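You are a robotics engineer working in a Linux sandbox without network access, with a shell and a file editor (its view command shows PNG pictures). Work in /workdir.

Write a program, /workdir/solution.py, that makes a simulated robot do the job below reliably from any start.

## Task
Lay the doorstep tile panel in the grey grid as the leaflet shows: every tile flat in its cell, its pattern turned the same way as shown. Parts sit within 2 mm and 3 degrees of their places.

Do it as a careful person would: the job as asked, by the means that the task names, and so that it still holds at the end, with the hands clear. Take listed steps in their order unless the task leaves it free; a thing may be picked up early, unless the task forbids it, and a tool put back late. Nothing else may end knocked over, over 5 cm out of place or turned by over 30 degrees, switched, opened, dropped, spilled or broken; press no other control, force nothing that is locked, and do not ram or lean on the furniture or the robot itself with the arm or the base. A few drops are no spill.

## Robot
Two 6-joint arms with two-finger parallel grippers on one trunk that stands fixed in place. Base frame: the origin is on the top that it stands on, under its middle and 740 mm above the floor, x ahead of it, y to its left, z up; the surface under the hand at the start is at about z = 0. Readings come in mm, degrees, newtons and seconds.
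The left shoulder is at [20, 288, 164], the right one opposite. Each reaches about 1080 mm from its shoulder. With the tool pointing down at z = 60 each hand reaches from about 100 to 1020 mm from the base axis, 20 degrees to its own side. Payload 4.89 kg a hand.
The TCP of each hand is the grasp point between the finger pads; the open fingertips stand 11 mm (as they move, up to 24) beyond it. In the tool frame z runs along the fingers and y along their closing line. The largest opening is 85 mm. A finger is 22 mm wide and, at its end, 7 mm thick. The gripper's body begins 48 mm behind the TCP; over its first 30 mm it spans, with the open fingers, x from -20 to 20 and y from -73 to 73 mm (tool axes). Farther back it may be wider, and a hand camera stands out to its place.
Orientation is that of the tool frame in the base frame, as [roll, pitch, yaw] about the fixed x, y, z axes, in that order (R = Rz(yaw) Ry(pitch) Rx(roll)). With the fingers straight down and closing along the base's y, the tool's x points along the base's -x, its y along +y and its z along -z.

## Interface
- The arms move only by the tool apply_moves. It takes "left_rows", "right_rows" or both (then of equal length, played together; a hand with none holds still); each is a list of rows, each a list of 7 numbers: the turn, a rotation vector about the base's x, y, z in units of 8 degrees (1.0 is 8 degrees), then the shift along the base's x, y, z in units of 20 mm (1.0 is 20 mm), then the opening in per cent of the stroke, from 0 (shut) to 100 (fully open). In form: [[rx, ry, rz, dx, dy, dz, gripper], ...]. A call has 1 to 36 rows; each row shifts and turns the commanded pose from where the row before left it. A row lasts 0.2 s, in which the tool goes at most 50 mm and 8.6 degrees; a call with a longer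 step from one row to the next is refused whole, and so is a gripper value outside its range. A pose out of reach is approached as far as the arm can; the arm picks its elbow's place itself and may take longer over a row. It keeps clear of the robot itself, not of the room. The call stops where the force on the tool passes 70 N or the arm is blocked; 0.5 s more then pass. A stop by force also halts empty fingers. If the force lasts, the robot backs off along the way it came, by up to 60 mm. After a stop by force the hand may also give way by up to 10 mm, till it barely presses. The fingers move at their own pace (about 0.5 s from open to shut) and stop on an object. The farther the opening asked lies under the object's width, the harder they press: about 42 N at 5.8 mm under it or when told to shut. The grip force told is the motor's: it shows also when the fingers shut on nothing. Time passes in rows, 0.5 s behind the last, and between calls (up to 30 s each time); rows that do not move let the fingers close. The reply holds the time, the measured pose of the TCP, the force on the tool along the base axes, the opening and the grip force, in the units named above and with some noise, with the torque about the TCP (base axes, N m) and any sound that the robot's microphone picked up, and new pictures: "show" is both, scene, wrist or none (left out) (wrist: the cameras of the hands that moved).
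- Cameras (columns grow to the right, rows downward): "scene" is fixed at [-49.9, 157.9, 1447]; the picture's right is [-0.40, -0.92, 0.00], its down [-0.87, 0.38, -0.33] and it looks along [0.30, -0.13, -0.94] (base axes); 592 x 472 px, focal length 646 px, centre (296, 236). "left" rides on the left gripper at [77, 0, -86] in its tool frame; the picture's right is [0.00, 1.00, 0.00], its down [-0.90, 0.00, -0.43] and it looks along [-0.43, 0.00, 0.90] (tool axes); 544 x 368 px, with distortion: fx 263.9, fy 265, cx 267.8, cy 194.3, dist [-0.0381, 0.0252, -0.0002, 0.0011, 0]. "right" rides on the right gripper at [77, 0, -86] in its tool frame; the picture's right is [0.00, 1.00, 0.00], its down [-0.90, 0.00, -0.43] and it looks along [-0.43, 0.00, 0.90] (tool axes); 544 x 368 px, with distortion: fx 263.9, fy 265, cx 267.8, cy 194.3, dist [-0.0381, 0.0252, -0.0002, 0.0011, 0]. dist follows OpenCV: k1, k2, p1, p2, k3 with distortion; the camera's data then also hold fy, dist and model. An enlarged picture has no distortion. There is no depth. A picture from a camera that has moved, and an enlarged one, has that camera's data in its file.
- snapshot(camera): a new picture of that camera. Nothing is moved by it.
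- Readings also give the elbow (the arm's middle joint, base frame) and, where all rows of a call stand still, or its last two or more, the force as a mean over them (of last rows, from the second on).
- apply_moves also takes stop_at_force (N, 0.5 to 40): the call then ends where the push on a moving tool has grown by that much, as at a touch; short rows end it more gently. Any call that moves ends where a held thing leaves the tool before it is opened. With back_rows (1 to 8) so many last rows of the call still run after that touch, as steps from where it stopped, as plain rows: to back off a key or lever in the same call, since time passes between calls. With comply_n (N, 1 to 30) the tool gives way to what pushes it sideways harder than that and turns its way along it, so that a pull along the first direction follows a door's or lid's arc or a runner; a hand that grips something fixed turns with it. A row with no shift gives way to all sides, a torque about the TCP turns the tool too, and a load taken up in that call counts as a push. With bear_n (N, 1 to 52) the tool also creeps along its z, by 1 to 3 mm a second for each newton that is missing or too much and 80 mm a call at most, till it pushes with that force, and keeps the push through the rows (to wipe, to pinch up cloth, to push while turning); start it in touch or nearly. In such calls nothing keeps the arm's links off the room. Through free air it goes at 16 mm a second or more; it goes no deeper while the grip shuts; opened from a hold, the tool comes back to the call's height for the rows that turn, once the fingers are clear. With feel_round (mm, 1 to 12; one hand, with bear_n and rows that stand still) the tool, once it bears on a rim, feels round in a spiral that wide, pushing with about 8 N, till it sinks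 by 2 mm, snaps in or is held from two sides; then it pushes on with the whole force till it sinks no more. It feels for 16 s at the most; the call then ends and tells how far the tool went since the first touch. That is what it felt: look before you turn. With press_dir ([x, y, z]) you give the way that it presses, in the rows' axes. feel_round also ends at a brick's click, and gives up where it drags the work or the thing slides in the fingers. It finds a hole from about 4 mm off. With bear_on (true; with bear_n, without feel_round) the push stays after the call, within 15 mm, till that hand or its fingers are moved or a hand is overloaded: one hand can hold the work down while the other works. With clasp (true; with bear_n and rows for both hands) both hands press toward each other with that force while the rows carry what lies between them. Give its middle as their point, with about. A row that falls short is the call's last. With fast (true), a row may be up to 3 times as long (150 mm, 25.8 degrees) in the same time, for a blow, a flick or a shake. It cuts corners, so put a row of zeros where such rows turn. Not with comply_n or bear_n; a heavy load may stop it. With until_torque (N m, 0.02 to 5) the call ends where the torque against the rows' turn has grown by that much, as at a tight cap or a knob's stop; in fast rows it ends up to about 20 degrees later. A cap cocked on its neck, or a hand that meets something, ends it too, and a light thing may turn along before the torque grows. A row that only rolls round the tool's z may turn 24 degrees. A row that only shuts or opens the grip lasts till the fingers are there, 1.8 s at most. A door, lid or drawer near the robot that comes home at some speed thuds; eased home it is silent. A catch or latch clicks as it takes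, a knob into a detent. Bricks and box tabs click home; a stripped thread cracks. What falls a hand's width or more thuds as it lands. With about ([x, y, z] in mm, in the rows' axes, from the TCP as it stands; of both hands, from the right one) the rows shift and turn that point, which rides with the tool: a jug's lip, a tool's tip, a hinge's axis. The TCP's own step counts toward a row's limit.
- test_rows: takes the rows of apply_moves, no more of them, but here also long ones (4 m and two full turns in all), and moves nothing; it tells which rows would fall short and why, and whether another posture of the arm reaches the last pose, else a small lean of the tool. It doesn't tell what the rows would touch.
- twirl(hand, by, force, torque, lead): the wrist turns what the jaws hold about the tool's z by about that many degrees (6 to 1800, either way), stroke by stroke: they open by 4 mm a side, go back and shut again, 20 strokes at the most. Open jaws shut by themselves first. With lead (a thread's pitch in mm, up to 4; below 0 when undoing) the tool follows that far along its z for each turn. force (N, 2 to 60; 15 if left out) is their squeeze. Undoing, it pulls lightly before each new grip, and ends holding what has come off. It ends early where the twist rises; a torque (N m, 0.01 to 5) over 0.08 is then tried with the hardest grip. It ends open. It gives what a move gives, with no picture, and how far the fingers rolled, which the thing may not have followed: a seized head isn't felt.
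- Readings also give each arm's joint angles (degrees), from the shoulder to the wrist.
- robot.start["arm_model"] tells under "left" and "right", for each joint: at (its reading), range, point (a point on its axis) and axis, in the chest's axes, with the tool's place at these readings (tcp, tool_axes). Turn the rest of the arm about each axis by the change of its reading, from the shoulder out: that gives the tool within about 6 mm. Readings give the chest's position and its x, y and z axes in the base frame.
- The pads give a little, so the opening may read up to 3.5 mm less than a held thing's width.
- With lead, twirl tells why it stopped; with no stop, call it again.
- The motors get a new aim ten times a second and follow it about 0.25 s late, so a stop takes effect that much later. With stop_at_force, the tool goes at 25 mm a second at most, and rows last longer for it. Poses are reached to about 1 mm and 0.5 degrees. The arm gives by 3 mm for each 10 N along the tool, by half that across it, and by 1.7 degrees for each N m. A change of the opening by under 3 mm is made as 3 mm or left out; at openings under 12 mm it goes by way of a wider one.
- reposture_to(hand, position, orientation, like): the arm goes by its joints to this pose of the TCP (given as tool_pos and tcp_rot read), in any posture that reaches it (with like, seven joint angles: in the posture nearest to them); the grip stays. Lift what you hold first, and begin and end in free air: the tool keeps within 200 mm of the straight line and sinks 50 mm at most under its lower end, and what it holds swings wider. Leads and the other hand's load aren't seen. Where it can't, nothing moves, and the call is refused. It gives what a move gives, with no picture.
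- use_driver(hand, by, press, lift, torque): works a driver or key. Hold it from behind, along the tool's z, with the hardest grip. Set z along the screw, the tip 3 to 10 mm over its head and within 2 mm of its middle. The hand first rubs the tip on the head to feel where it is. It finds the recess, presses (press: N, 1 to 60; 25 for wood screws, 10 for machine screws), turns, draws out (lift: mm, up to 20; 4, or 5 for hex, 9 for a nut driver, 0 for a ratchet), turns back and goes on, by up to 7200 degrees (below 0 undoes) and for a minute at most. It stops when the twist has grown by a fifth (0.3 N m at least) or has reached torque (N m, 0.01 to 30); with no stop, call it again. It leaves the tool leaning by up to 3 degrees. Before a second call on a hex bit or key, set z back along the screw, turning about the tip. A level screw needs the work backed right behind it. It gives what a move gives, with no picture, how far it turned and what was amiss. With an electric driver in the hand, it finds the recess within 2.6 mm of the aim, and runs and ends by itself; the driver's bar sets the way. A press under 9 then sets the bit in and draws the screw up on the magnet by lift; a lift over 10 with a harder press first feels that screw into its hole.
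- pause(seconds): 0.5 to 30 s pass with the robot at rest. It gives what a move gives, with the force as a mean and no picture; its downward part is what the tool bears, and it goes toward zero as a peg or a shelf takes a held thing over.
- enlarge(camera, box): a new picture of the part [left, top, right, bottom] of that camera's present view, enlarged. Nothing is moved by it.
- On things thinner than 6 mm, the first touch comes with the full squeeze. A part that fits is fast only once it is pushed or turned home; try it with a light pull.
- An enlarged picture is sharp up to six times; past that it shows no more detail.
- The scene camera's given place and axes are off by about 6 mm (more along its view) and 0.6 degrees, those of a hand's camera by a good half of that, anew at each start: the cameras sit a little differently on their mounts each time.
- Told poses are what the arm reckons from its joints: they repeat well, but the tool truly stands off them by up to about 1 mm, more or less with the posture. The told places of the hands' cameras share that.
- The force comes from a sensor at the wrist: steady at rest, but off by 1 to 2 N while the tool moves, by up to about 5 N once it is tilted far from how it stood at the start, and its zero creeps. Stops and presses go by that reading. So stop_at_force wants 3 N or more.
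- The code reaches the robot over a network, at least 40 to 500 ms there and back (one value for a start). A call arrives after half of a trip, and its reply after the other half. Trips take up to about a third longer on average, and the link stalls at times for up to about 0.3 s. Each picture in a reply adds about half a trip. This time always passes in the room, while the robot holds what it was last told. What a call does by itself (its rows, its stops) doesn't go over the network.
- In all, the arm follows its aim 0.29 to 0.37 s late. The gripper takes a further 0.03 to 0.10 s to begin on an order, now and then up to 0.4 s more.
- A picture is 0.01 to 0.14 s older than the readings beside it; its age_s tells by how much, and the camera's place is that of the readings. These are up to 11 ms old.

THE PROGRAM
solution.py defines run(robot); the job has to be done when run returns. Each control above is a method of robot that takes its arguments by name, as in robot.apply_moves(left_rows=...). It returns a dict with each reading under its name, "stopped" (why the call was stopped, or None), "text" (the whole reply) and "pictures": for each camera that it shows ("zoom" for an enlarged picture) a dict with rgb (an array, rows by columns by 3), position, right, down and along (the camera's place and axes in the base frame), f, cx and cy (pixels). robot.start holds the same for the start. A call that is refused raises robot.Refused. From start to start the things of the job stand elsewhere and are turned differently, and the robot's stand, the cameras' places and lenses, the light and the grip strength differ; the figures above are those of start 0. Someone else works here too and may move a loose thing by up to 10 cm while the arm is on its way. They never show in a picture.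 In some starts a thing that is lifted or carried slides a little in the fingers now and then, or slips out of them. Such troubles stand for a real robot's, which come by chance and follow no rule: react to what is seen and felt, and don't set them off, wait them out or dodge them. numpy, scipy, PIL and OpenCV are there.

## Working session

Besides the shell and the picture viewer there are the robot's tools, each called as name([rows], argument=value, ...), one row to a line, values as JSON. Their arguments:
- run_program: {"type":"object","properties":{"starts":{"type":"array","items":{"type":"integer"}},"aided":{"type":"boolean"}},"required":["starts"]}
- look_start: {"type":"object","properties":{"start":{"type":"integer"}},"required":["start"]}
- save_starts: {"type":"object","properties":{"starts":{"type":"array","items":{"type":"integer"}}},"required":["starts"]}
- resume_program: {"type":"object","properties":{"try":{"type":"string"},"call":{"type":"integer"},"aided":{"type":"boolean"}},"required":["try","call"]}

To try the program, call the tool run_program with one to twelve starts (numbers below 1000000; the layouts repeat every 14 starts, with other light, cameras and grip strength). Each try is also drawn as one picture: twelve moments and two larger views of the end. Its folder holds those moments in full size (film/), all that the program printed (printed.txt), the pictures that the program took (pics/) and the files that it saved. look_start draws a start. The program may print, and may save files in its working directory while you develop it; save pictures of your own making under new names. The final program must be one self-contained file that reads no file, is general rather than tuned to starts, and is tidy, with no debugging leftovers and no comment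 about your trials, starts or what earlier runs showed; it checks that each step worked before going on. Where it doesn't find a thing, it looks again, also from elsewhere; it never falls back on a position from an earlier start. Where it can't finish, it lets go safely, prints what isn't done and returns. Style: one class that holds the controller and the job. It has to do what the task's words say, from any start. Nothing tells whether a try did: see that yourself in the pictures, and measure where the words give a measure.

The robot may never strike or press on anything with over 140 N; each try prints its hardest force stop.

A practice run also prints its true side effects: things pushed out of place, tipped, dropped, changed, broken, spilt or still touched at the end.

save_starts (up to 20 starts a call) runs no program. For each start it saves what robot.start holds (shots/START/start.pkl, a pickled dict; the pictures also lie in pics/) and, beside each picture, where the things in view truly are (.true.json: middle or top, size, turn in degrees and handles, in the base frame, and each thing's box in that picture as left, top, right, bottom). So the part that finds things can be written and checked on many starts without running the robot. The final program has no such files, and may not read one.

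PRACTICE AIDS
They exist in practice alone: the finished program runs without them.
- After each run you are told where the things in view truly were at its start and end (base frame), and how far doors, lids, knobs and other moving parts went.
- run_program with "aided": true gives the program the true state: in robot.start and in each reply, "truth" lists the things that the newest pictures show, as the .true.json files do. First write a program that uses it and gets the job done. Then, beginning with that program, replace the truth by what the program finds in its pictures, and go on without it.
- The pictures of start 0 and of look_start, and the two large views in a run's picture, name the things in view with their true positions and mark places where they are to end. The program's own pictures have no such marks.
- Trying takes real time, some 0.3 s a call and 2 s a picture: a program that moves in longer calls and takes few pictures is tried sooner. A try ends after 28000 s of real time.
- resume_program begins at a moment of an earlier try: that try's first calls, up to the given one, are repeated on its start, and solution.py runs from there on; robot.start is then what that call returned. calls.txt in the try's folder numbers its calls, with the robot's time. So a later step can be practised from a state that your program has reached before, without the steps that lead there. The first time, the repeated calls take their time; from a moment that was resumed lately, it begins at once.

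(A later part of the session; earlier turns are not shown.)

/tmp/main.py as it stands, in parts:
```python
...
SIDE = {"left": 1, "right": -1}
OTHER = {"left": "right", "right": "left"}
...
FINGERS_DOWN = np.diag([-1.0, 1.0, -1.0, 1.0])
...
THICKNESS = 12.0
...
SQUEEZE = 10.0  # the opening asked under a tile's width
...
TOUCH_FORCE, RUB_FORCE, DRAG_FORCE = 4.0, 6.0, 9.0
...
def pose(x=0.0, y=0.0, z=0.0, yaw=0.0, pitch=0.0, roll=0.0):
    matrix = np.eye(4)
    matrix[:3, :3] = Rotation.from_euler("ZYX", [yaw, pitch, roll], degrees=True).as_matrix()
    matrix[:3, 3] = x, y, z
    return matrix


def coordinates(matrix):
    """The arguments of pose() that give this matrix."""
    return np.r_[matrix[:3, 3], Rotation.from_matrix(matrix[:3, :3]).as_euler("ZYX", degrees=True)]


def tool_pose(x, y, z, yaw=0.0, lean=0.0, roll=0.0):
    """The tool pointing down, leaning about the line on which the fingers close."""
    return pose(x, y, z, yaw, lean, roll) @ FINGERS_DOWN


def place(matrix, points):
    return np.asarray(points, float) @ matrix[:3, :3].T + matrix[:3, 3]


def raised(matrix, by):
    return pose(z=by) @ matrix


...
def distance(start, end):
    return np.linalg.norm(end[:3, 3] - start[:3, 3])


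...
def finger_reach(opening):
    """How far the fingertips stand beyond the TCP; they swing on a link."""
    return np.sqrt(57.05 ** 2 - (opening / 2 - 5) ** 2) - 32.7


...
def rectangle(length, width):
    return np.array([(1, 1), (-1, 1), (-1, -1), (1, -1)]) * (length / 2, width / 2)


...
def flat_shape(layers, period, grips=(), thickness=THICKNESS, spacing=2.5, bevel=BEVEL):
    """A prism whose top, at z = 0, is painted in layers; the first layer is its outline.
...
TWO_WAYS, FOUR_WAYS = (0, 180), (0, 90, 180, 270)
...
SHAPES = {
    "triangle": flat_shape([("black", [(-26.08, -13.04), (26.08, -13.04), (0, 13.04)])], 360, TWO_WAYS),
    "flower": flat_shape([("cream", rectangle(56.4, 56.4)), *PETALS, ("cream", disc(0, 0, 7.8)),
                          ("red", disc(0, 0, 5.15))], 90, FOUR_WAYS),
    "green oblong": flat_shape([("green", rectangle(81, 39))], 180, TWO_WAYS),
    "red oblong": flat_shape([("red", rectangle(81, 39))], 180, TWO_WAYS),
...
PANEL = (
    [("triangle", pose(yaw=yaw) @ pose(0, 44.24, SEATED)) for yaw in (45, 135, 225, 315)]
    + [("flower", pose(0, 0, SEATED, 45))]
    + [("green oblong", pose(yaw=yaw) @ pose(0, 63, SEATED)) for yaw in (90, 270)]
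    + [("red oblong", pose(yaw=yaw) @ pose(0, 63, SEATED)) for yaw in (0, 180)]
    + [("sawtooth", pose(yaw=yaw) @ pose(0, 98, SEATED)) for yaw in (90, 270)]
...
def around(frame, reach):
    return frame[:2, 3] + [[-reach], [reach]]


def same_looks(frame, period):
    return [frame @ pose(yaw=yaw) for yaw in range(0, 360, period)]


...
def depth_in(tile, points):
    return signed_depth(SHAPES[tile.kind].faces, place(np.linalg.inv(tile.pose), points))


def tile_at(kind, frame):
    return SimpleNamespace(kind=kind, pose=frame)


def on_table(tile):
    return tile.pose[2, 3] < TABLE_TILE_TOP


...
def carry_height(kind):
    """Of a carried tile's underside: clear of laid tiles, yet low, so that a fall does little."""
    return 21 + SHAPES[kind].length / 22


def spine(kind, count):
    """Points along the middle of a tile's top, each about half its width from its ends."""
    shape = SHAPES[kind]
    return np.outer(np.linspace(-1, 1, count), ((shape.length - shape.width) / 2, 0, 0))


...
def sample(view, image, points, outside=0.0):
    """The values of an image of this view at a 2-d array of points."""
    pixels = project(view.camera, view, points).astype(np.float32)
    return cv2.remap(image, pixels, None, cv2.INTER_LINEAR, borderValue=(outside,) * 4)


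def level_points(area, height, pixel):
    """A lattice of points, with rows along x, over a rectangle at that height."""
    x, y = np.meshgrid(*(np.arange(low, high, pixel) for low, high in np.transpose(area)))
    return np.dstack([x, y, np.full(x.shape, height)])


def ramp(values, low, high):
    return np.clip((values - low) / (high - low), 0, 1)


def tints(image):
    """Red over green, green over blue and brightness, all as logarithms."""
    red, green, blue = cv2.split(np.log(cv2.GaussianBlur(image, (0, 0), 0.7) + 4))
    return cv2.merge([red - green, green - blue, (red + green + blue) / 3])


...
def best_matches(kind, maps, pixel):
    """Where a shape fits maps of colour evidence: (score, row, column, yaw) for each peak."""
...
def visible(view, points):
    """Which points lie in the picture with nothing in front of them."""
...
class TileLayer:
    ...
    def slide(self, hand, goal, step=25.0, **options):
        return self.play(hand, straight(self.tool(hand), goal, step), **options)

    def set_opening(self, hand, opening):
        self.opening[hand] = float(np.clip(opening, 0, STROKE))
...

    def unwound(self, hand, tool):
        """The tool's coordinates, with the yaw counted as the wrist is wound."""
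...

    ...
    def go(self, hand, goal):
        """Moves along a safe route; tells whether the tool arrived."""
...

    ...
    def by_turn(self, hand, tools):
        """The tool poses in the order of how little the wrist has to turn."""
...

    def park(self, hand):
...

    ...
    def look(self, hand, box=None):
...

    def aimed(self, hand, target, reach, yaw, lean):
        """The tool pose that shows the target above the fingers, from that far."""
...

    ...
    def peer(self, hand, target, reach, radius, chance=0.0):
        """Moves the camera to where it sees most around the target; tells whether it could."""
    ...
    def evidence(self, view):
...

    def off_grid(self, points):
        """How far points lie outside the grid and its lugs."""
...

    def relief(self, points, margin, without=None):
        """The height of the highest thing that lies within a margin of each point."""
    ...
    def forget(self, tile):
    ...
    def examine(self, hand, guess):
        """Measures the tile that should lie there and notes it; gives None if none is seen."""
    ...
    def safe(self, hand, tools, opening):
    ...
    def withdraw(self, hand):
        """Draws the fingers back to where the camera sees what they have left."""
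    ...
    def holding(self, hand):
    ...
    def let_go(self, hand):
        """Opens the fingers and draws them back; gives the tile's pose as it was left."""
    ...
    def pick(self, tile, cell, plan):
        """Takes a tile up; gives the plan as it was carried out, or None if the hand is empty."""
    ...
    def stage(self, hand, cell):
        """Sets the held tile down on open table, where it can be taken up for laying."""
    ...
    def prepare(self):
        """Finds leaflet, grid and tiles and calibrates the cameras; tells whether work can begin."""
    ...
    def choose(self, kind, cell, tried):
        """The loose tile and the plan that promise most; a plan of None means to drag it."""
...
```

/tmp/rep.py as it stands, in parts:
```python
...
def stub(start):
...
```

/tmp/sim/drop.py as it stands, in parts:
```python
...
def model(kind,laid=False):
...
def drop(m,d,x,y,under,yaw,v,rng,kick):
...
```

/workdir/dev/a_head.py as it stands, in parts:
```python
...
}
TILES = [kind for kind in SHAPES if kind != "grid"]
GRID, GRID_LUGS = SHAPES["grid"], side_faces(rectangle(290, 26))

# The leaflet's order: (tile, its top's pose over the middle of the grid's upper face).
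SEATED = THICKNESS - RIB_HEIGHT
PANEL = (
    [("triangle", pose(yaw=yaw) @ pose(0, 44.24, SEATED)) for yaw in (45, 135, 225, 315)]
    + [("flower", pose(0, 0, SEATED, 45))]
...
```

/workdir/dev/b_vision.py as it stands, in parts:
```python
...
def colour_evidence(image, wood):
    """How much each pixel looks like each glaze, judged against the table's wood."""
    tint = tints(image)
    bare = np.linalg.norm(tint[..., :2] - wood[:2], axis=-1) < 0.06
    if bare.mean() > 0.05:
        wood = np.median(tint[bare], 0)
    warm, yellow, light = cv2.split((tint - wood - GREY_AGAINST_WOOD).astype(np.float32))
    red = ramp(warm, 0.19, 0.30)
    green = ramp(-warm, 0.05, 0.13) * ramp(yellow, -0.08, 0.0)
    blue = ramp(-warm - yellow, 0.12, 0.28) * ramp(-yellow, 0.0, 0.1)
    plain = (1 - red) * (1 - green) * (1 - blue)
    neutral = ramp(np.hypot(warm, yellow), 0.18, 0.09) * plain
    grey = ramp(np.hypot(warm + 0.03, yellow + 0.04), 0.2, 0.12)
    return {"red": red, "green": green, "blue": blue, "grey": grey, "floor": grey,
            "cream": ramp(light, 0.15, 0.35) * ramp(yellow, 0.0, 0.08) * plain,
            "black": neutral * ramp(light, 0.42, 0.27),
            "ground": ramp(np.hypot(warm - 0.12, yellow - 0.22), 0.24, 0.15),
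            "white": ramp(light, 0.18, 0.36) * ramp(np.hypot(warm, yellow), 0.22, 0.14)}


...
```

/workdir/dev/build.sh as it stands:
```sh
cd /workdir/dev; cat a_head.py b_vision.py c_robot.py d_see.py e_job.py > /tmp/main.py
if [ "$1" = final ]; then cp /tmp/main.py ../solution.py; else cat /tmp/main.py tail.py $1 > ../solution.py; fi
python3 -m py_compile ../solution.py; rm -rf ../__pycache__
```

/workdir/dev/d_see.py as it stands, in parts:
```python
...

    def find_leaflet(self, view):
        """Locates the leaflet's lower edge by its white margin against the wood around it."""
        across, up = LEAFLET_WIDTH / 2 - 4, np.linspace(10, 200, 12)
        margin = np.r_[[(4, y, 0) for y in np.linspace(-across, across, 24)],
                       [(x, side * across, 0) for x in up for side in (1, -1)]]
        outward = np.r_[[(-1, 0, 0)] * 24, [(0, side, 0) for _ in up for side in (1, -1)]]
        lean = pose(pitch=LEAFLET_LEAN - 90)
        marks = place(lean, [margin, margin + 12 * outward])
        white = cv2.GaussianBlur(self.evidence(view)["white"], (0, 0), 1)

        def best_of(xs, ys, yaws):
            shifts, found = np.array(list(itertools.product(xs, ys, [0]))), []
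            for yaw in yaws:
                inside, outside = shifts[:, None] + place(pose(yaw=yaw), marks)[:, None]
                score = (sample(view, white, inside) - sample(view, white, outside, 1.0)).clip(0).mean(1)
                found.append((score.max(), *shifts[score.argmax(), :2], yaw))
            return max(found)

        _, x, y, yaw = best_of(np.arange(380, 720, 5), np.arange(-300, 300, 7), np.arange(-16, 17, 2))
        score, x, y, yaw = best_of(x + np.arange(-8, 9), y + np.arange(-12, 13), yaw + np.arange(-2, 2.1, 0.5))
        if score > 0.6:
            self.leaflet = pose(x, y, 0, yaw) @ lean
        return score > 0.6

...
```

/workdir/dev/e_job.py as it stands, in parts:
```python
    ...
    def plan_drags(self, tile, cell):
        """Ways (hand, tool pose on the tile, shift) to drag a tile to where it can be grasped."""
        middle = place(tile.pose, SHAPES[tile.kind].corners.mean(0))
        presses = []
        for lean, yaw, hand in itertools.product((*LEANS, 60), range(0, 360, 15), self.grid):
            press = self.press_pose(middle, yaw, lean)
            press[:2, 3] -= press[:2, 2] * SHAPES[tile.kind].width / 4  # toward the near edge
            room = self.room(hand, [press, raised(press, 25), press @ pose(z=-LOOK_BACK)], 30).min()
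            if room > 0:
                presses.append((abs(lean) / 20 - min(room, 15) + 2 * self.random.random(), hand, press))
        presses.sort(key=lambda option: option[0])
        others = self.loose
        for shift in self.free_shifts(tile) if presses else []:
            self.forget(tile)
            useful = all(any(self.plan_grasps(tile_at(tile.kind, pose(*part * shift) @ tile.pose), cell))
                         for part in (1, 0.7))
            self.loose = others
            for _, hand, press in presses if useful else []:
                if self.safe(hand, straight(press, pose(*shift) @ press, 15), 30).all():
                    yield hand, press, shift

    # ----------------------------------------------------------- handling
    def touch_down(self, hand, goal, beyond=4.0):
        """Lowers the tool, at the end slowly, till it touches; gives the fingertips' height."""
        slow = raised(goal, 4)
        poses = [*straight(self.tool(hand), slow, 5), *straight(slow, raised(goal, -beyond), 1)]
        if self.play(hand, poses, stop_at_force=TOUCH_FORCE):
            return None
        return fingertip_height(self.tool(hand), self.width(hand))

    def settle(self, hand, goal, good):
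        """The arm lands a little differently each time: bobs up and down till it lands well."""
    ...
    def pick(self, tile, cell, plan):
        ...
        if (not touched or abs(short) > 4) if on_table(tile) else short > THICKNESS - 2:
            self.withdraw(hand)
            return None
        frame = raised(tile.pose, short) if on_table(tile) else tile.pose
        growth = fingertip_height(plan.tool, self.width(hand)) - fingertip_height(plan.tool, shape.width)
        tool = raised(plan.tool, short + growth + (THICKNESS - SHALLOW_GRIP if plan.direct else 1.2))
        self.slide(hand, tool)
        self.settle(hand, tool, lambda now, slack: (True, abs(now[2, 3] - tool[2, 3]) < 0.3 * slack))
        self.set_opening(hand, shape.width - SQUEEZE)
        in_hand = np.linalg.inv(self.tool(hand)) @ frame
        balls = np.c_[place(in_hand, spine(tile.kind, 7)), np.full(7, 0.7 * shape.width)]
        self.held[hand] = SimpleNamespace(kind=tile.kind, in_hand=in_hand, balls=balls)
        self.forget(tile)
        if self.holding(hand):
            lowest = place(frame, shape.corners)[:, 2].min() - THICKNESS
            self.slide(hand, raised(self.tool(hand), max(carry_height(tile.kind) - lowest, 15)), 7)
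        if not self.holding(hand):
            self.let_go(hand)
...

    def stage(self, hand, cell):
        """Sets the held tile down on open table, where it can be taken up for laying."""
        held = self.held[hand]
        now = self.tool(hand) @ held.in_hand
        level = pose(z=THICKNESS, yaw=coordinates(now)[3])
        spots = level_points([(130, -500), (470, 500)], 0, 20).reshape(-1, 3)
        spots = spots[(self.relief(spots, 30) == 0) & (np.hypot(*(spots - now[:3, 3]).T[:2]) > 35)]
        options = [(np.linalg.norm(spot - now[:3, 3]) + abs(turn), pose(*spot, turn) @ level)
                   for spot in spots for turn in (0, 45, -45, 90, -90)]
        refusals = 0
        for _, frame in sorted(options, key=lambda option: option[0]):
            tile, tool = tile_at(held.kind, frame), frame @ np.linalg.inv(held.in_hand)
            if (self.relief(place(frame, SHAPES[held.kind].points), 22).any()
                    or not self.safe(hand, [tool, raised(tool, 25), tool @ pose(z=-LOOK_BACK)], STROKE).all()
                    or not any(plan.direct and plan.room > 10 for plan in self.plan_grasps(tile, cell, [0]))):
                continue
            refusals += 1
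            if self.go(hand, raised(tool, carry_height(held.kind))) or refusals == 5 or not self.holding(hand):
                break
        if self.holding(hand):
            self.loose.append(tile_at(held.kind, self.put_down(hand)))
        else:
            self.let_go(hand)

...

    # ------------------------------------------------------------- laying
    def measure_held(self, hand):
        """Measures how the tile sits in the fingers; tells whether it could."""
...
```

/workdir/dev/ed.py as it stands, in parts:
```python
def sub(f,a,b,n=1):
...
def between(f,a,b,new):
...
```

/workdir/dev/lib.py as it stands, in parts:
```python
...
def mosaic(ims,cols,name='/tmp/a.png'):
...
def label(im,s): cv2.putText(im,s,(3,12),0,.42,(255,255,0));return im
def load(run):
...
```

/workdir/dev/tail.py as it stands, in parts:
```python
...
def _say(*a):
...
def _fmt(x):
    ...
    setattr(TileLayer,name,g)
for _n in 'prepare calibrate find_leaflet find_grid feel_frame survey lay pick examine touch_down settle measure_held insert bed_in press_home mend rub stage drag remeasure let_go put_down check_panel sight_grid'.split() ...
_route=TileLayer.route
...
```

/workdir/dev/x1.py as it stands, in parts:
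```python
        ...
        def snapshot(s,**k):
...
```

```bash
cd /workdir/dev; cat /tmp/rep.py; cat lib.py; python3 - <<'E'
import pickle
C=pickle.load(open('/tmp/cases.pkl','rb'))
for i,c in enumerate(C):
    print(i,c.run,c.p,len(c.views),[ (v.hand[0],v.image.shape[:2],int(v.focal[0])) for v in c.views][:12], len(c.S['laid']) if isinstance(c.S,dict) else len(c.S.laid))
E
```

```text
exec(open('/workdir/dev/lib.py').read())
def stub(start):
    S=pickle.load(open(f'/workdir/shots/{start}/start.pkl','rb'))
    class R: start=S
    return TileLayer(R)
def picview(t,R,n,hand=None):
    j=json.load(open(R+n+'.json'));j['rgb']=cv2.imread(R+n+'.png')[...,::-1].copy()
    v=camera_view(j);hand=hand or n.split('_')[1]
    tool=v.told@np.linalg.inv(t.nominal_mount[hand])
    o=OTHER[hand];c=coordinates(t.parking(o));t.reading[o+'_tool_pos']=c[:3];t.reading[o+'_tcp_rot']=c[:2:-1]
    return t.furnish(v,hand,tool)
import pickle,numpy as np,cv2,sys,glob,time,json,importlib.util
np.set_printoptions(precision=2,suppress=True,linewidth=170)
src=''.join(open(f'/workdir/dev/{n}').read() for n in sorted(__import__('os').listdir('/workdir/dev')) if n[1]=='_' and n.endswith('.py'))
exec(compile(src,'main','exec'))
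open('/tmp/main.py','w').write(src)
def survey(s):
    V,T,st=pickle.load(open(glob.glob(f'/workdir/runs/008_start{s}/out.pkl')[0],'rb'))
    for v in V: v.image=v.image.astype(np.float32)
    things={}
    for tr in T+[st['truth']]:
        for x in (tr['things'] if isinstance(tr,dict) else tr or []): things[x['name'],tuple(x['centre'])]=x
    class R: start=st
    t=TileLayer(R);T=list(things.values())
    L=[x for x in T if x['name']=='leaflet'][0]
    t.leaflet=pose(*L['centre'][:2],0,L['yaw']+90)@pose(-90,0,0,0,-60)
    for v in V:
        o=OTHER[v.hand];c=coordinates(t.parking(o));t.reading[o+'_tool_pos']=c[:3];t.reading[o+'_tcp_rot']=c[:2:-1]
        t.furnish(v,v.hand,v.tool)
    return t,V,T
def mosaic(ims,cols,name='/tmp/a.png'):
    h=max(i.shape[0] for i in ims);w=max(i.shape[1] for i in ims)
    out=np.zeros((h*((len(ims)+cols-1)//cols),w*cols,3),np.uint8)
    for k,i in enumerate(ims):
        i=np.nan_to_num(i).clip(0,255)
        if i.ndim==2:i=np.dstack([i]*3)
        out[k//cols*h:k//cols*h+i.shape[0],k%cols*w:k%cols*w+i.shape[1]]=i
    cv2.imwrite(name,out[...,::-1])
NAMES={'flower tile':'flower','black triangle tile':'triangle','red oblong tile':'red oblong','green oblong tile':'green oblong','blue fan tile':'fan','sawtooth border tile':'sawtooth'}
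def true_pose(x):
    k=NAMES[x['name']];F=pose(*x['centre'][:2],x['centre'][2]+6,x['yaw'])
    if k=='triangle':F=F@pose(9,9,0,-45)
    if k=='sawtooth':F=F@pose(yaw=-90)
    return k,F
def draw(v,kind,F,size=300,feet=True,reach=1):
    sh=SHAPES[kind];c=project(v.camera,v,F[:3,3]);r=np.abs(project(v.camera,v,place(F,np.r_[sh.corners,sh.corners-(0,0,12)]))-c).max()*1.15
    k=size/2/r;M=np.array([[k,0,size/2-k*c[0]],[0,k,size/2-k*c[1]]])
    im=cv2.warpAffine(v.image,M,(size,size),flags=cv2.INTER_CUBIC).clip(0,255).astype(np.uint8)
    e=find_edges(v,sh,F,reach,feet)
    if e:
        for p,q,f in zip(project(v.camera,v,place(F,e.marks)),e.pixels,e.found):
            p=tuple((16*(M@[*p,1])).astype(int).tolist());q=tuple((16*(M@[*q,1])).astype(int).tolist())
            cv2.circle(im,p,20,(0,255,0) if f else (255,0,0),-1,cv2.LINE_AA,4)
            if f: cv2.line(im,p,q,(255,0,255),1,cv2.LINE_AA,4)
    return im
def label(im,s): cv2.putText(im,s,(3,12),0,.42,(255,255,0));return im
def load(run):
    V,F,S=pickle.load(open(glob.glob(f'/workdir/runs/{run}*/out.pkl')[0],'rb'))
    return Lazy(V),F,S
class Lazy:
    def __init__(s,V): s.V=V
    def __len__(s): return len(s.V)
    def __getitem__(s,i):
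        v=s.V[i]
        return SimpleNamespace(**{**vars(v),'image':cv2.imdecode(v.image,1).astype(np.float32)})
def history(run,name,a=0,b=1e9,tol=1.5):
    V,F,S=load(run);known=[]
    calls={int(l.split('look v')[1]):int(l.split()[0]) for l in open(glob.glob(f'/workdir/runs/{run}*/log.txt')[0]) if 'look v' in l}
    for i in range(len(V)):
        for x in V.V[i].truth or []:
            if name in x['name'] and not any(np.abs(np.subtract(x['centre'],k)).max()<=tol for k in known):
                known.append(x['centre'])
                if a<=calls[i]<=b: print(f"@{calls[i]} v{i} {[int(c) for c in x['centre']]} {int(x['yaw'])}",end='; ')
    print()
0 012_start21 [234. 187.  17.] 12 [('l', (368, 544), 263), ('r', (368, 544), 263), ('l', (368, 544), 263), ('l', (368, 544), 263), ('l', (368, 544), 263), ('l', (368, 544), 263), ('l', (368, 544), 263), ('l', (368, 544), 263), ('l', (368, 544), 263), ('l', (368, 544), 263), ('l', (368, 544), 263), ('l', (368, 544), 263)] 10
1 018_start44 [208. -50.   1.] 12 [('r', (368, 544), 263), ('l', (368, 544), 263), ('r', (368, 544), 263), ('l', (368, 544), 263), ('r', (368, 544), 263), ('l', (368, 544), 263), ('r', (368, 544), 263), ('l', (368, 544), 263), ('r', (368, 544), 263), ('l', (368, 544), 263), ('r', (368, 544), 263), ('r', (368, 544), 263)] 3
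2 022_start28 [210. -76.  18.] 12 [('r', (368, 544), 263), ('r', (368, 544), 263), ('l', (368, 544), 263), ('r', (368, 544), 263), ('l', (368, 544), 263), ('r', (368, 544), 263), ('l', (368, 544), 263), ('r', (368, 544), 263), ('r', (368, 544), 263), ('r', (368, 544), 263), ('l', (368, 544), 263), ('r', (368, 544), 263)] 1
3 022_start31 [161.  57.  18.] 12 [('l', (368, 544), 263), ('r', (368, 544), 263), ('l', (368, 544), 263), ('r', (368, 544), 263), ('l', (368, 544), 263), ('r', (368, 544), 263), ('l', (368, 544), 263), ('l', (368, 544), 263), ('l', (368, 544), 263), ('r', (368, 544), 263), ('l', (368, 544), 263), ('r', (368, 544), 263)] 3
4 022_start33 [450. 138.  18.] 12 [('l', (368, 544), 263), ('r', (368, 544), 263), ('r', (368, 544), 263), ('r', (368, 544), 263), ('l', (368, 544), 263), ('r', (368, 544), 263), ('l', (368, 544), 263), ('r', (368, 544), 263), ('l', (368, 544), 263), ('r', (368, 544), 263), ('l', (368, 544), 263), ('r', (368, 544), 263)] 2
5 022_start33 [ 300. -105.    9.] 12 [('l', (368, 544), 263), ('r', (368, 544), 263), ('l', (368, 544), 263), ('r', (368, 544), 263), ('l', (368, 544), 263), ('l', (368, 544), 263), ('r', (368, 544), 263), ('l', (368, 544), 263), ('r', (368, 544), 263), ('l', (368, 544), 263), ('r', (368, 544), 263), ('l', (368, 544), 263)] 2
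6 022_start36 [437.  66.   1.] 12 [('l', (368, 544), 263), ('r', (368, 544), 263), ('l', (368, 544), 263), ('l', (368, 544), 263), ('r', (368, 544), 263), ('l', (368, 544), 263), ('r', (368, 544), 263), ('l', (368, 544), 263), ('l', (368, 544), 263), ('r', (368, 544), 263), ('r', (368, 544), 263), ('r', (368, 544), 263)] 2
7 022_start36 [396. 189.   9.] 7 [('r', (368, 544), 263), ('l', (368, 544), 263), ('r', (368, 544), 263), ('l', (368, 544), 263), ('r', (368, 544), 263), ('r', (368, 544), 263), ('l', (368, 544), 263)] 2
8 022_start39 [201.  -8.   9.] 8 [('l', (368, 544), 263), ('l', (368, 544), 263), ('l', (368, 544), 263), ('r', (368, 544), 263), ('l', (368, 544), 263), ('r', (368, 544), 263), ('l', (368, 544), 263), ('r', (368, 544), 263)] 2
9 028_start98 [281. 143.  18.] 12 [('l', (368, 544), 263), ('r', (368, 544), 263), ('l', (368, 544), 263), ('r', (368, 544), 263), ('r', (368, 544), 263), ('r', (368, 544), 263), ('r', (368, 544), 263), ('r', (368, 544), 263), ('r', (368, 544), 263), ('l', (368, 544), 263), ('r', (368, 544), 263), ('l', (368, 544), 263)] 3
10 028_start101 [259. -84.  17.] 12 [('l', (368, 544), 263), ('r', (368, 544), 263), ('r', (368, 544), 263), ('l', (368, 544), 263), ('r', (368, 544), 263), ('l', (368, 544), 263), ('l', (368, 544), 263), ('r', (368, 544), 263), ('l', (368, 544), 263), ('r', (368, 544), 263), ('l', (368, 544), 263), ('l', (368, 544), 263)] 10
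11 014_start16 [ 295. -102.   28.] 12 [('r', (368, 544), 263), ('l', (368, 544), 263), ('r', (368, 544), 263), ('l', (368, 544), 263), ('r', (368, 544), 263), ('l', (368, 544), 263), ('r', (368, 544), 263), ('r', (368, 544), 263), ('r', (368, 544), 263), ('l', (368, 544), 263), ('r', (368, 544), 263), ('r', (368, 544), 263)] 2
12 022_start28 [300. -11.  27.] 12 [('r', (368, 544), 263), ('l', (368, 544), 263), ('r', (368, 544), 263), ('l', (368, 544), 263), ('r', (368, 544), 263), ('l', (368, 544), 263), ('r', (368, 544), 263), ('l', (368, 544), 263), ('r', (368, 544), 263), ('l', (368, 544), 263), ('r', (368, 544), 263), ('l', (368, 544), 263)] 1
13 022_start31 [209.  58.  26.] 12 [('l', (368, 544), 263), ('r', (368, 544), 263), ('r', (368, 544), 263), ('r', (368, 544), 263), ('l', (368, 544), 263), ('r', (368, 544), 263), ('r', (368, 544), 263), ('l', (368, 544), 263), ('r', (368, 544), 263), ('l', (368, 544), 263), ('r', (368, 544), 263), ('r', (368, 544), 263)] 3
14 022_start36 [349.  41.  29.] 12 [('l', (368, 544), 263), ('l', (368, 544), 263), ('l', (368, 544), 263), ('r', (368, 544), 263), ('l', (368, 544), 263), ('r', (368, 544), 263), ('l', (368, 544), 263), ('r', (368, 544), 263), ('l', (368, 544), 263), ('r', (368, 544), 263), ('l', (368, 544), 263), ('l', (368, 544), 263)] 2
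15 022_start39 [382.  24.  24.] 12 [('r', (368, 544), 263), ('l', (368, 544), 263), ('r', (368, 544), 263), ('l', (368, 544), 263), ('l', (368, 544), 263), ('r', (368, 544), 263), ('l', (368, 544), 263), ('l', (368, 544), 263), ('l', (368, 544), 263), ('r', (368, 544), 263), ('l', (368, 544), 263), ('r', (368, 544), 263)] 2
```

```bash
cd /workdir/dev; cat > /tmp/st.py <<'E'
exec(open('/tmp/rep.py').read())
C=pickle.load(open('/tmp/cases.pkl','rb'))
t=stub(71)
def setup(c):
    S=c.S
    t.site,t.wood,t.laid=S['site'],S['wood'],S['laid']
    t.loose=[x for x in S['loose'] if np.hypot(*(x.pose[:2,3]-c.p[:2]))>30]
    return [SimpleNamespace(**{**vars(v),'image':v.image.astype(np.float32)}) for v in c.views]
def occ(views,kind,area,h,pixel=2):
    points=level_points(area,0.,pixel)
    points[...,2]=t.relief(points,0)+h
    L=[]
    for v in views:
        tint=tints(v.image);wood=t.wood[v.hand]
        bare=np.linalg.norm(tint[...,:2]-wood[:2],axis=-1)<0.06
        if bare.mean()>.05: wood=np.median(tint[bare],0)
        ev=t.evidence(v)
        dark=ramp(wood[2]-tint[...,2],0.15,0.4)*ev['black']
        e=np.max([dark if c=='black' else ev[c] for c in SHAPES[kind].colours],0).astype(np.float32)
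        seen=visible(v,points.reshape(-1,3)).reshape(points.shape[:2])
        L.append(np.where(seen,sample(v,e,points),np.nan))
    return points,np.array(L)
if __name__=='__main__':
    import warnings;warnings.simplefilter('ignore')
    ims=[]
    for i,c in enumerate(C):
        views=setup(c);kind='sawtooth' if i==10 else 'triangle'
        for h in (9,14):
            P,L=occ(views,kind,around(pose(*c.p),110),h)
            for q in (25,):
                im=np.nanpercentile(L,q,0)*255
                im=cv2.resize(np.dstack([im,im,np.maximum(im,P[...,2]*3-3*h)]).astype(np.float32),None,fx=1.6,fy=1.6)
                ims.append(label(np.nan_to_num(im).astype(np.uint8).copy(),f'{i} h{h}'))
    mosaic(ims,8)
E
python3 /tmp/st.py
```

```text
(no output)
```

View /tmp/a.png

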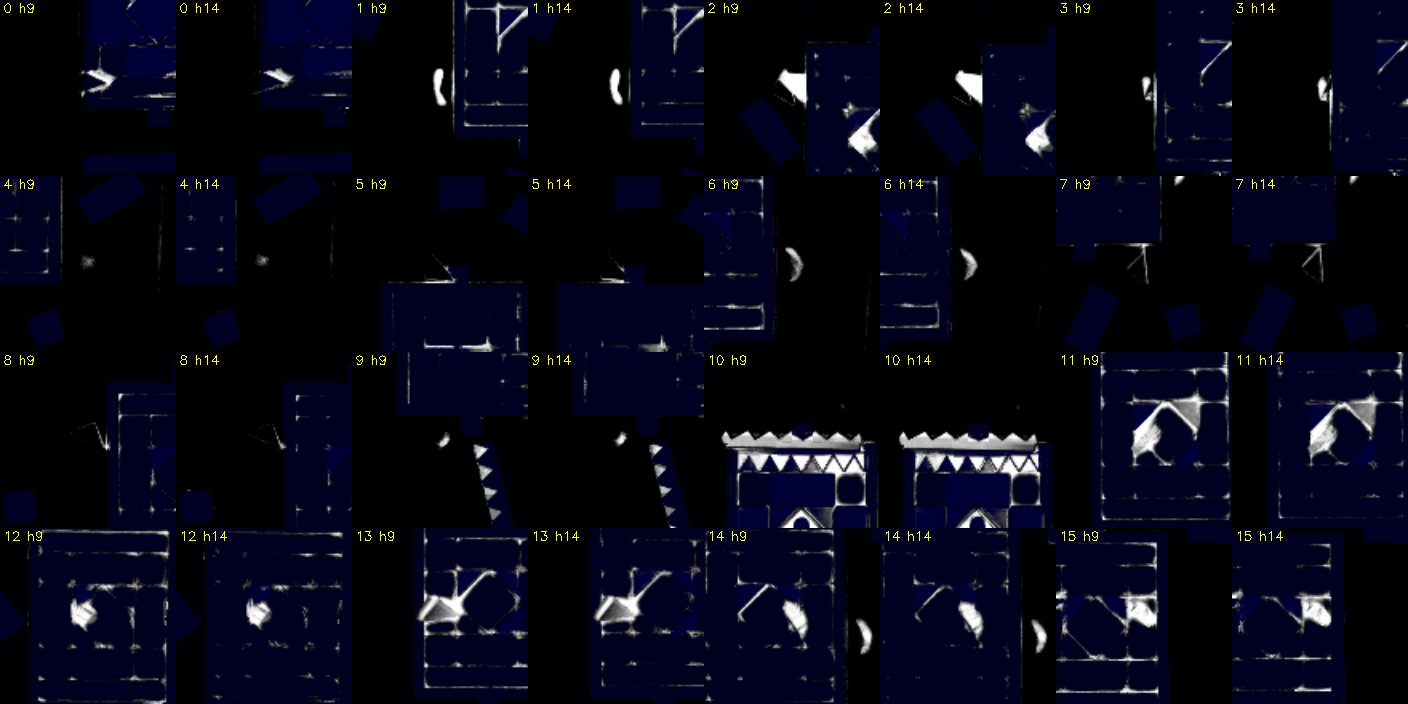

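```bash
cd /workdir/dev; cat ed.py; ls /tmp/sim; sed -n 1,80p /tmp/sim/drop.py; python3 - <<'E'
import pickle
exec(open('lib.py').read())
V,F,S=load('022_start36')
print([x for x in V.V[-1].truth][:3])
E
```

```text
def sub(f,a,b,n=1):
    s=open(f).read(); assert s.count(a)>=1,(f,a); open(f,'w').write(s.replace(a,b,n))
def between(f,a,b,new):
    s=open(f).read(); i=s.index(a); j=s.index(b,i); open(f,'w').write(s[:i]+new+s[j:])
h,b,c,d,e='a_head.py','b_vision.py','c_robot.py','d_see.py','e_job.py'
drop.py
o0
o1
import mujoco,numpy as np,sys
from scipy.spatial.transform import Rotation as R
def box(x,y,z,a,b,c,yaw=0): return f'<geom type="box" pos="{x/1e3} {y/1e3} {z/1e3}" size="{a/2e3} {b/2e3} {c/2e3}" euler="0 0 {yaw}"/>'
def model(kind,laid=False):
    g=box(0,0,3,242,187,6)
    for s in(1,-1):
        g+=box(s*116.5,0,5.5,9,187,11)+box(0,s*88.7,5.5,242,9,11)+box(s*84,0,8.5,2,168,5)+box(s*42,0,8.5,2,168,5)+box(0,s*42,8.5,168,2,5)+box(s*133,0,2.5,24,26,5)
        for t in(1,-1): g+=box(s*21,t*21,8.5,59,2,5,-45*s*t)
        if laid: g+=box(s*98,0,12,25,165,12)+box(0,s*63,12,81,39,12)+box(s*63,0,12,39,81,12)
    if kind=='tri':
        P=[(-26.08,-13.04),(26.08,-13.04),(0,13.04)]
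        asset='<mesh name="m" vertex="%s"/>'%' '.join(f'{x/1e3} {y/1e3} {z/1e3}' for x,y in P for z in(-6,6));t='<geom type="mesh" mesh="m" density="2000"/>'
    else:
        a,b={'saw':(165,25),'fan':(39,39),'obl':(81,39),'flo':(56,56)}[kind];asset='';t=box(0,0,0,a,b,12).replace('/>',' density="2000"/>')
    return mujoco.MjModel.from_xml_string(f'<mujoco><option timestep="0.001" cone="elliptic"/><default><geom solref="0.005 1" friction="0.6"/></default><asset>{asset}</asset><worldbody><geom type="plane" size="1 1 1"/>{g}<body><freejoint/>{t}</body></worldbody></mujoco>')
def drop(m,d,x,y,under,yaw,v,rng,kick):
    mujoco.mj_resetData(m,d);q=R.from_euler('z',yaw,degrees=True).as_quat()
    d.qpos[:]=[x/1e3,y/1e3,(under+6)/1e3,q[3],*q[:3]];d.qvel[:3]=[0,-v/1e3,-kick*.2*rng.random()];d.qvel[3]=rng.normal()*kick*8
    mujoco.mj_step(m,d,700);return d.xmat[1][8]
if __name__=='__main__':
    rng=np.random.default_rng(0);kind=sys.argv[1];laid=int(sys.argv[2]);m=model(kind,laid);d=mujoco.MjData(m)
    for kick in(0,1):
      for under in((14,16,19,23.4) if not laid else (20,23,28.5)):
        out=[]
        for yaws in((-20,20),(25,65),(70,110),(115,155),(160,200)):
            r=np.array([drop(m,d,rng.uniform(-80,80),93+rng.uniform(-30,30),under,rng.uniform(*yaws),rng.uniform(30,150),rng,kick) for _ in range(150)])
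            out.append('%2.0f/%2.0f'%(100*(abs(r)<.5).mean(),100*(r<-.5).mean()))
        print(kind,'laid',laid,'kick',kick,'under',under,'standing/flipped % by yaw 0,45,90,135,180:',*out,flush=True)
[{'name': 'flower tile', 'centre': [444.0, -179.0, 6.0], 'size': [56.0, 56.0, 12.0], 'yaw': 149.0, 'tilt': 0, 'foot_top_z': [0.0, 12.0]}, {'name': 'black triangle tile', 'centre': [364.0, -121.0, 6.0], 'size': [36.0, 36.0, 12.0], 'yaw': 5.0, 'tilt': 0, 'foot_top_z': [0.0, 12.0]}, {'name': 'black triangle tile', 'centre': [343.0, 17.0, 12.0], 'size': [36.0, 36.0, 12.0], 'yaw': 0.0, 'tilt': 180, 'foot_top_z': [6.0, 18.0]}]
```

```bash
cd /tmp/sim; cat > best.py <<'E'
from drop import *
rng=np.random.default_rng(0)
for kind,under,yaws in(('tri',23.4,range(0,360,30)),('saw',28.5,(0,10,20))):
    m=model(kind,0);d=mujoco.MjData(m)
    for yaw in yaws:
        print(kind,yaw,*['%3.0f'%(100*np.mean([abs(drop(m,d,rng.uniform(-30,30),93.4+o+rng.uniform(-1,1),under,yaw+rng.uniform(-4,4),0,rng,0))<.5 for _ in range(8)])) for o in range(-4,18,2)],flush=True)
E
python3 best.py; cd /workdir/dev; python3 - <<'E'
exec(open('lib.py').read())
import glob
for r in sorted(glob.glob('/workdir/runs/02[28]_*'))+sorted(glob.glob('/workdir/runs/018_*')):
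    try: V,F,S=load(r.split('/')[-1])
    except Exception: continue
    seen=set()
    for v in V.V:
        for x in v.truth or []:
            if x.get('tilt',0)>40: seen.add((x['name'][:8],*[int(c) for c in x['centre']],x['tilt'],tuple(x['foot_top_z'])))
    if seen: print(r[-11:],list(seen)[:6])
E
```

```text
tri 0   0   0   0   0   0   0   0   0   0   0   0
tri 30   0   0   0   0  75 100  62   0   0   0   0
tri 60   0   0   0  75  62   0  50 100  12   0   0
tri 90   0   0   0   0   0   0  50  88   0   0   0
tri 120   0   0   0   0   0   0   0   0   0   0   0
tri 150   0  12  38  50  75 100  25   0   0   0   0
tri 180  25  88 100 100 100  75   0   0   0   0   0
tri 210   0  12  75  88  50  75  50   0   0   0   0
tri 240   0   0   0   0   0   0   0   0   0   0   0
tri 270   0   0   0   0   0   0  62  62   0   0   0
tri 300   0   0   0  50  38   0  12 100  62   0   0
tri 330   0   0   0   0  75 100  88  12   0   0   0
saw 0   0   0  12  50  62  50  62   0   0   0   0
saw 10   0   0   0   0   0   0   0   0   0   0   0
saw 20   0   0   0   0   0   0   0   0   0   0   0
022_start28 [('black tr', 300, -11, 27, 87, (6.0, 47.0)), ('black tr', 210, -76, 18, 41, (0.0, 36.0)), ('black tr', 303, -8, 26, 88, (6.0, 47.0)), ('black tr', 303, -7, 26, 88, (6.0, 46.0))]
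022_start31 [('black tr', 161, 57, 18, 90, (0.0, 36.0))]
022_start33 [('black tr', 450, 138, 18, 90, (0.0, 36.0))]
022_start36 [('black tr', 437, 66, 1, 90, (-24.0, 26.0)), ('black tr', 349, 0, 15, 172, (6.0, 25.0)), ('black tr', 343, 17, 12, 180, (6.0, 18.0)), ('black tr', 355, 6, 16, 171, (6.0, 26.0)), ('black tr', 344, 18, 30, 180, (24.0, 36.0)), ('black tr', 354, 6, 16, 171, (6.0, 26.0))]
022_start39 [('black tr', 382, 24, 24, 90, (6.0, 42.0))]
018_start44 [('black tr', 208, -50, 1, 90, (-24.0, 26.0))]
```

```bash
cd /workdir/dev; python3 - <<'E'
exec(open('ed.py').read())
sub(h,'''TILES = [kind for kind in SHAPES if kind != "grid"]
''','''TILES = [kind for kind in SHAPES if kind != "grid"]

# A tile that stands on edge is handled by its lowest part, as if that were a narrow tile.
ON_EDGE = " on edge"
SHAPES |= {kind + ON_EDGE: flat_shape([("solid", rectangle(length, THICKNESS))], 180, TWO_WAYS)
           for kind in TILES for length in [30 if kind == "triangle" else SHAPES[kind].length]}
''')
sub(b,'''            "black": neutral * ramp(light, 0.42, 0.27),
''','''            "black": neutral * ramp(light, 0.42, 0.27), "dark": neutral * ramp(light, -0.15, -0.4),
''')
sub(d,'''    def find_leaflet(self, view):''','''    def find_standing(self, hand, kind):
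        """A tile that stands on edge near where one was last seen, or None.

        Seen from any side, it fills a strip of the space above the things around it.
        """
        spot, colours = np.r_[self.last_seen[:2], THICKNESS], set(SHAPES[kind].colours) - {"black"} | {"dark"}
        self.park(OTHER[hand])
        tools = self.by_turn(hand, [self.aimed(hand, spot, 300, yaw, -20) for yaw in range(0, 360, 45)])
        views = [self.look(hand) for tool in sorted(tools, key=lambda tool: self.unwound(hand, tool)[3])
                 if self.go(hand, tool)]
        points = level_points(around(pose(*spot), 200), 0, 2.0)
        points[..., 2] = self.relief(points, 0) + 9
        empty = np.zeros((len(views) + 3, *points.shape[:2]), np.float32)
        seen = np.zeros(points.shape[:2])
        for view, layer in zip(views, empty):
            evidence, shown = self.evidence(view), visible(view, points)
            layer += shown * (1 - sample(view, np.max([evidence[colour] for colour in colours], 0), points))
            seen += shown
        solid = (ramp(empty.sum(0) / seen.clip(1), 0.6, 0.2) * (seen >= 3)).astype(np.float32)
        matches = best_matches(kind + ON_EDGE, {"solid": solid, "ground": np.ones_like(solid)}, 2.0)
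        if not matches:
            return None
        _, row, column, yaw = max(matches)
        x, y, z = points[row, column]
        return tile_at(kind + ON_EDGE, pose(x, y, z - 9 + THICKNESS, yaw))

    def find_leaflet(self, view):''')
between(e,'''        self.set_opening(hand, shape.width - SQUEEZE)
''','''    def stage(self''','''        self.forget(tile)
        return plan if self.lift(hand, tile.kind, frame) else None

    def lift(self, hand, kind, frame):
        """Shuts the fingers on the tile between them and raises it; tells whether they hold it."""
        shape = SHAPES[kind]
        self.set_opening(hand, shape.width - SQUEEZE)
        in_hand = np.linalg.inv(self.tool(hand)) @ frame
        balls = np.c_[place(in_hand, spine(kind, 7)), np.full(7, 0.7 * shape.width)]
        self.held[hand] = SimpleNamespace(kind=kind, in_hand=in_hand, balls=balls)
        if self.holding(hand):
            lowest = place(frame, shape.corners)[:, 2].min() - THICKNESS
            self.slide(hand, raised(self.tool(hand), max(carry_height(kind) - lowest, 15)), 7)
        if not self.holding(hand):
            self.let_go(hand)
        return self.holding(hand)

''')
sub(e,'''    # ------------------------------------------------------------- laying
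''','''    def tip_over(self, kind, cell):
        """Looks for a lost tile that stands on edge, takes it to open table and lays it face up again."""
        hand = max(self.grid, key=lambda hand: SIDE[hand] * self.last_seen[1])
        tile = self.find_standing(hand, kind)
        if tile is None:
            return
        # Its back is turned to the step that tipped it.
        frame = max(same_looks(tile.pose, 180), key=lambda frame: sum(
            self.relief(place(frame, (0, 20, 0)), margin) for margin in range(0, 100, 5)))
        jaws = place(frame, list(itertools.product((-11, 0, 11), range(-30, 31, 5), [0])))
        height = max(self.relief(jaws, 2).max() + 3, frame[2, 3])
        tools = [tool_pose(*frame[:2, 3], height + finger_reach(12), coordinates(frame)[3] + grip) for grip in TWO_WAYS]
        self.opening[hand] = 45.0
        if not any(self.go(hand, raised(tool := option, 40)) for option in self.by_turn(hand, tools)
                   if self.safe(hand, option, 45)[0]):
            return
        if not self.slide(hand, tool, 3, stop_at_force=TOUCH_FORCE):
            return self.withdraw(hand)
        if not self.lift(hand, tile.kind, frame):
            return
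        self.stage(hand, cell)
        if self.loose and self.loose[-1].kind == tile.kind:
            frame = self.loose.pop().pose
            start = tool_pose(*place(frame, (0, -25, 0))[:2], 19 + finger_reach(0), coordinates(self.tool(hand) @ FINGERS_DOWN)[3])
            self.opening[hand] = 0.0
            if self.go(hand, raised(start, 25)) and self.slide(hand, start, 3, stop_at_force=TOUCH_FORCE):
                self.slide(hand, pose(*frame[:2, 1] * 35, 3) @ start, 3, stop_at_force=TOUCH_FORCE)
            self.withdraw(hand)
            self.set_opening(hand, 45)

    # ------------------------------------------------------------- laying
''')
sub('tail.py',"check_panel sight_grid'","check_panel sight_grid find_standing tip_over lift'")
E
cat > x7.py <<'E'
_rng=np.random.default_rng(int(_tm.time()*1000)%100000+__import__('os').getpid())
_NM={'triangle':'triangle','sawtooth':'sawtooth'}
def _truth(t,hand,kind,spot,r):
    t.peer(hand,(*spot[:2],0),260,60)
    return [x for x in t.robot.snapshot(camera=hand).get('truth') or [] if kind in x['name'] and np.hypot(*(spot[:2]-x['centre'][:2]))<r]
def _tp(kind,x):
    F=pose(*x['centre'][:2],x['centre'][2]+6,x['yaw'])
    return F@pose(9,9,0,-45) if kind=='triangle' else F@pose(yaw=-90)
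def _main(t):
    t0=_tm.time();t.prepare();n=0;done=0
    for step in range(60):
        if _tm.time()-t0>1300 or done>=4:break
        kind='triangle' if _rng.random()<.65 else 'sawtooth'
        cell=[c for k,c in PANEL if k==kind][0]
        tile,plan=t.choose(kind,cell,[])
        if tile is None:continue
        if plan is None:
            t.forget(tile);continue
        p=t.pick(tile,cell,plan)
        if not p:
            if t.loose and not on_table(tile): t.loose=[x for x in t.loose if x.kind!=kind or distance(x.pose,tile.pose)>15]
            continue
        hand=p.hand;held=t.held[hand]
        if not p.direct:
            t.stage(hand,cell);continue
        ok=False
        for k in range(12):
            side=_rng.integers(4);half=(93.4,121.2)[side%2]
            if kind=='triangle':
                yaw,o=[(180,2),(180,2),(30,6),(330,6),(150,5),(210,2),(90,9.5),(60,10)][_rng.integers(8)]
                along=_rng.choice([-1,1])*_rng.uniform(35,75)
            else: yaw,o,along=_rng.choice([0,180]),_rng.uniform(2,8),_rng.uniform(-15,15)
            rel=t.grid[hand]@pose(yaw=90*side)@pose(along,half+o,carry_height(kind)+12-11,yaw)
            pts=place(rel,SHAPES[kind].points);pts=pts[t.off_grid(pts)>0]
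            if any(depth_in(x,pts).max()>-25 for x in t.loose):continue
            tool=rel@np.linalg.inv(held.in_hand)
            if not t.holding(hand):break
            if t.safe(hand,tool,60)[0] and t.go(hand,tool): ok=True;break
        if not ok or not t.holding(hand):
            t.stage(hand,cell);continue
        t.let_go(hand);n+=1
        T=_truth(t,hand,kind,rel[:3,3],60)
        if not T:
            _say('RESULT',kind,'unseen');continue
        x=max(T,key=lambda x:x['tilt'] if x['tilt']<130 else -1)
        _say('RESULT drop',kind,yaw,'tilt',x['tilt'],x['centre'],x['yaw'])
        if 40<x['tilt']<130:
            done+=1
            t.last_seen=rel[:3,3]+np.r_[_rng.normal(size=2)*40,0];ls=t.last_seen.copy()
            t.tip_over(kind,cell)
            hand=min(t.grid,key=t.parked)
            T=_truth(t,hand,kind,t.last_seen,90)
            _say('RESULT after',kind,'moved',round(float(np.hypot(*(t.last_seen-ls)[:2]))),[(y['tilt'],y['centre']) for y in T])
            for y in T:
                if y['tilt']<40: t.examine(hand,tile_at(kind,_tp(kind,y)))
        elif x['tilt']<=40:
            _say('FOUND',_fmt(t.examine(hand,tile_at(kind,_tp(kind,x)))))
E
sh build.sh x7.py; echo ok
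```

```text
ok
```

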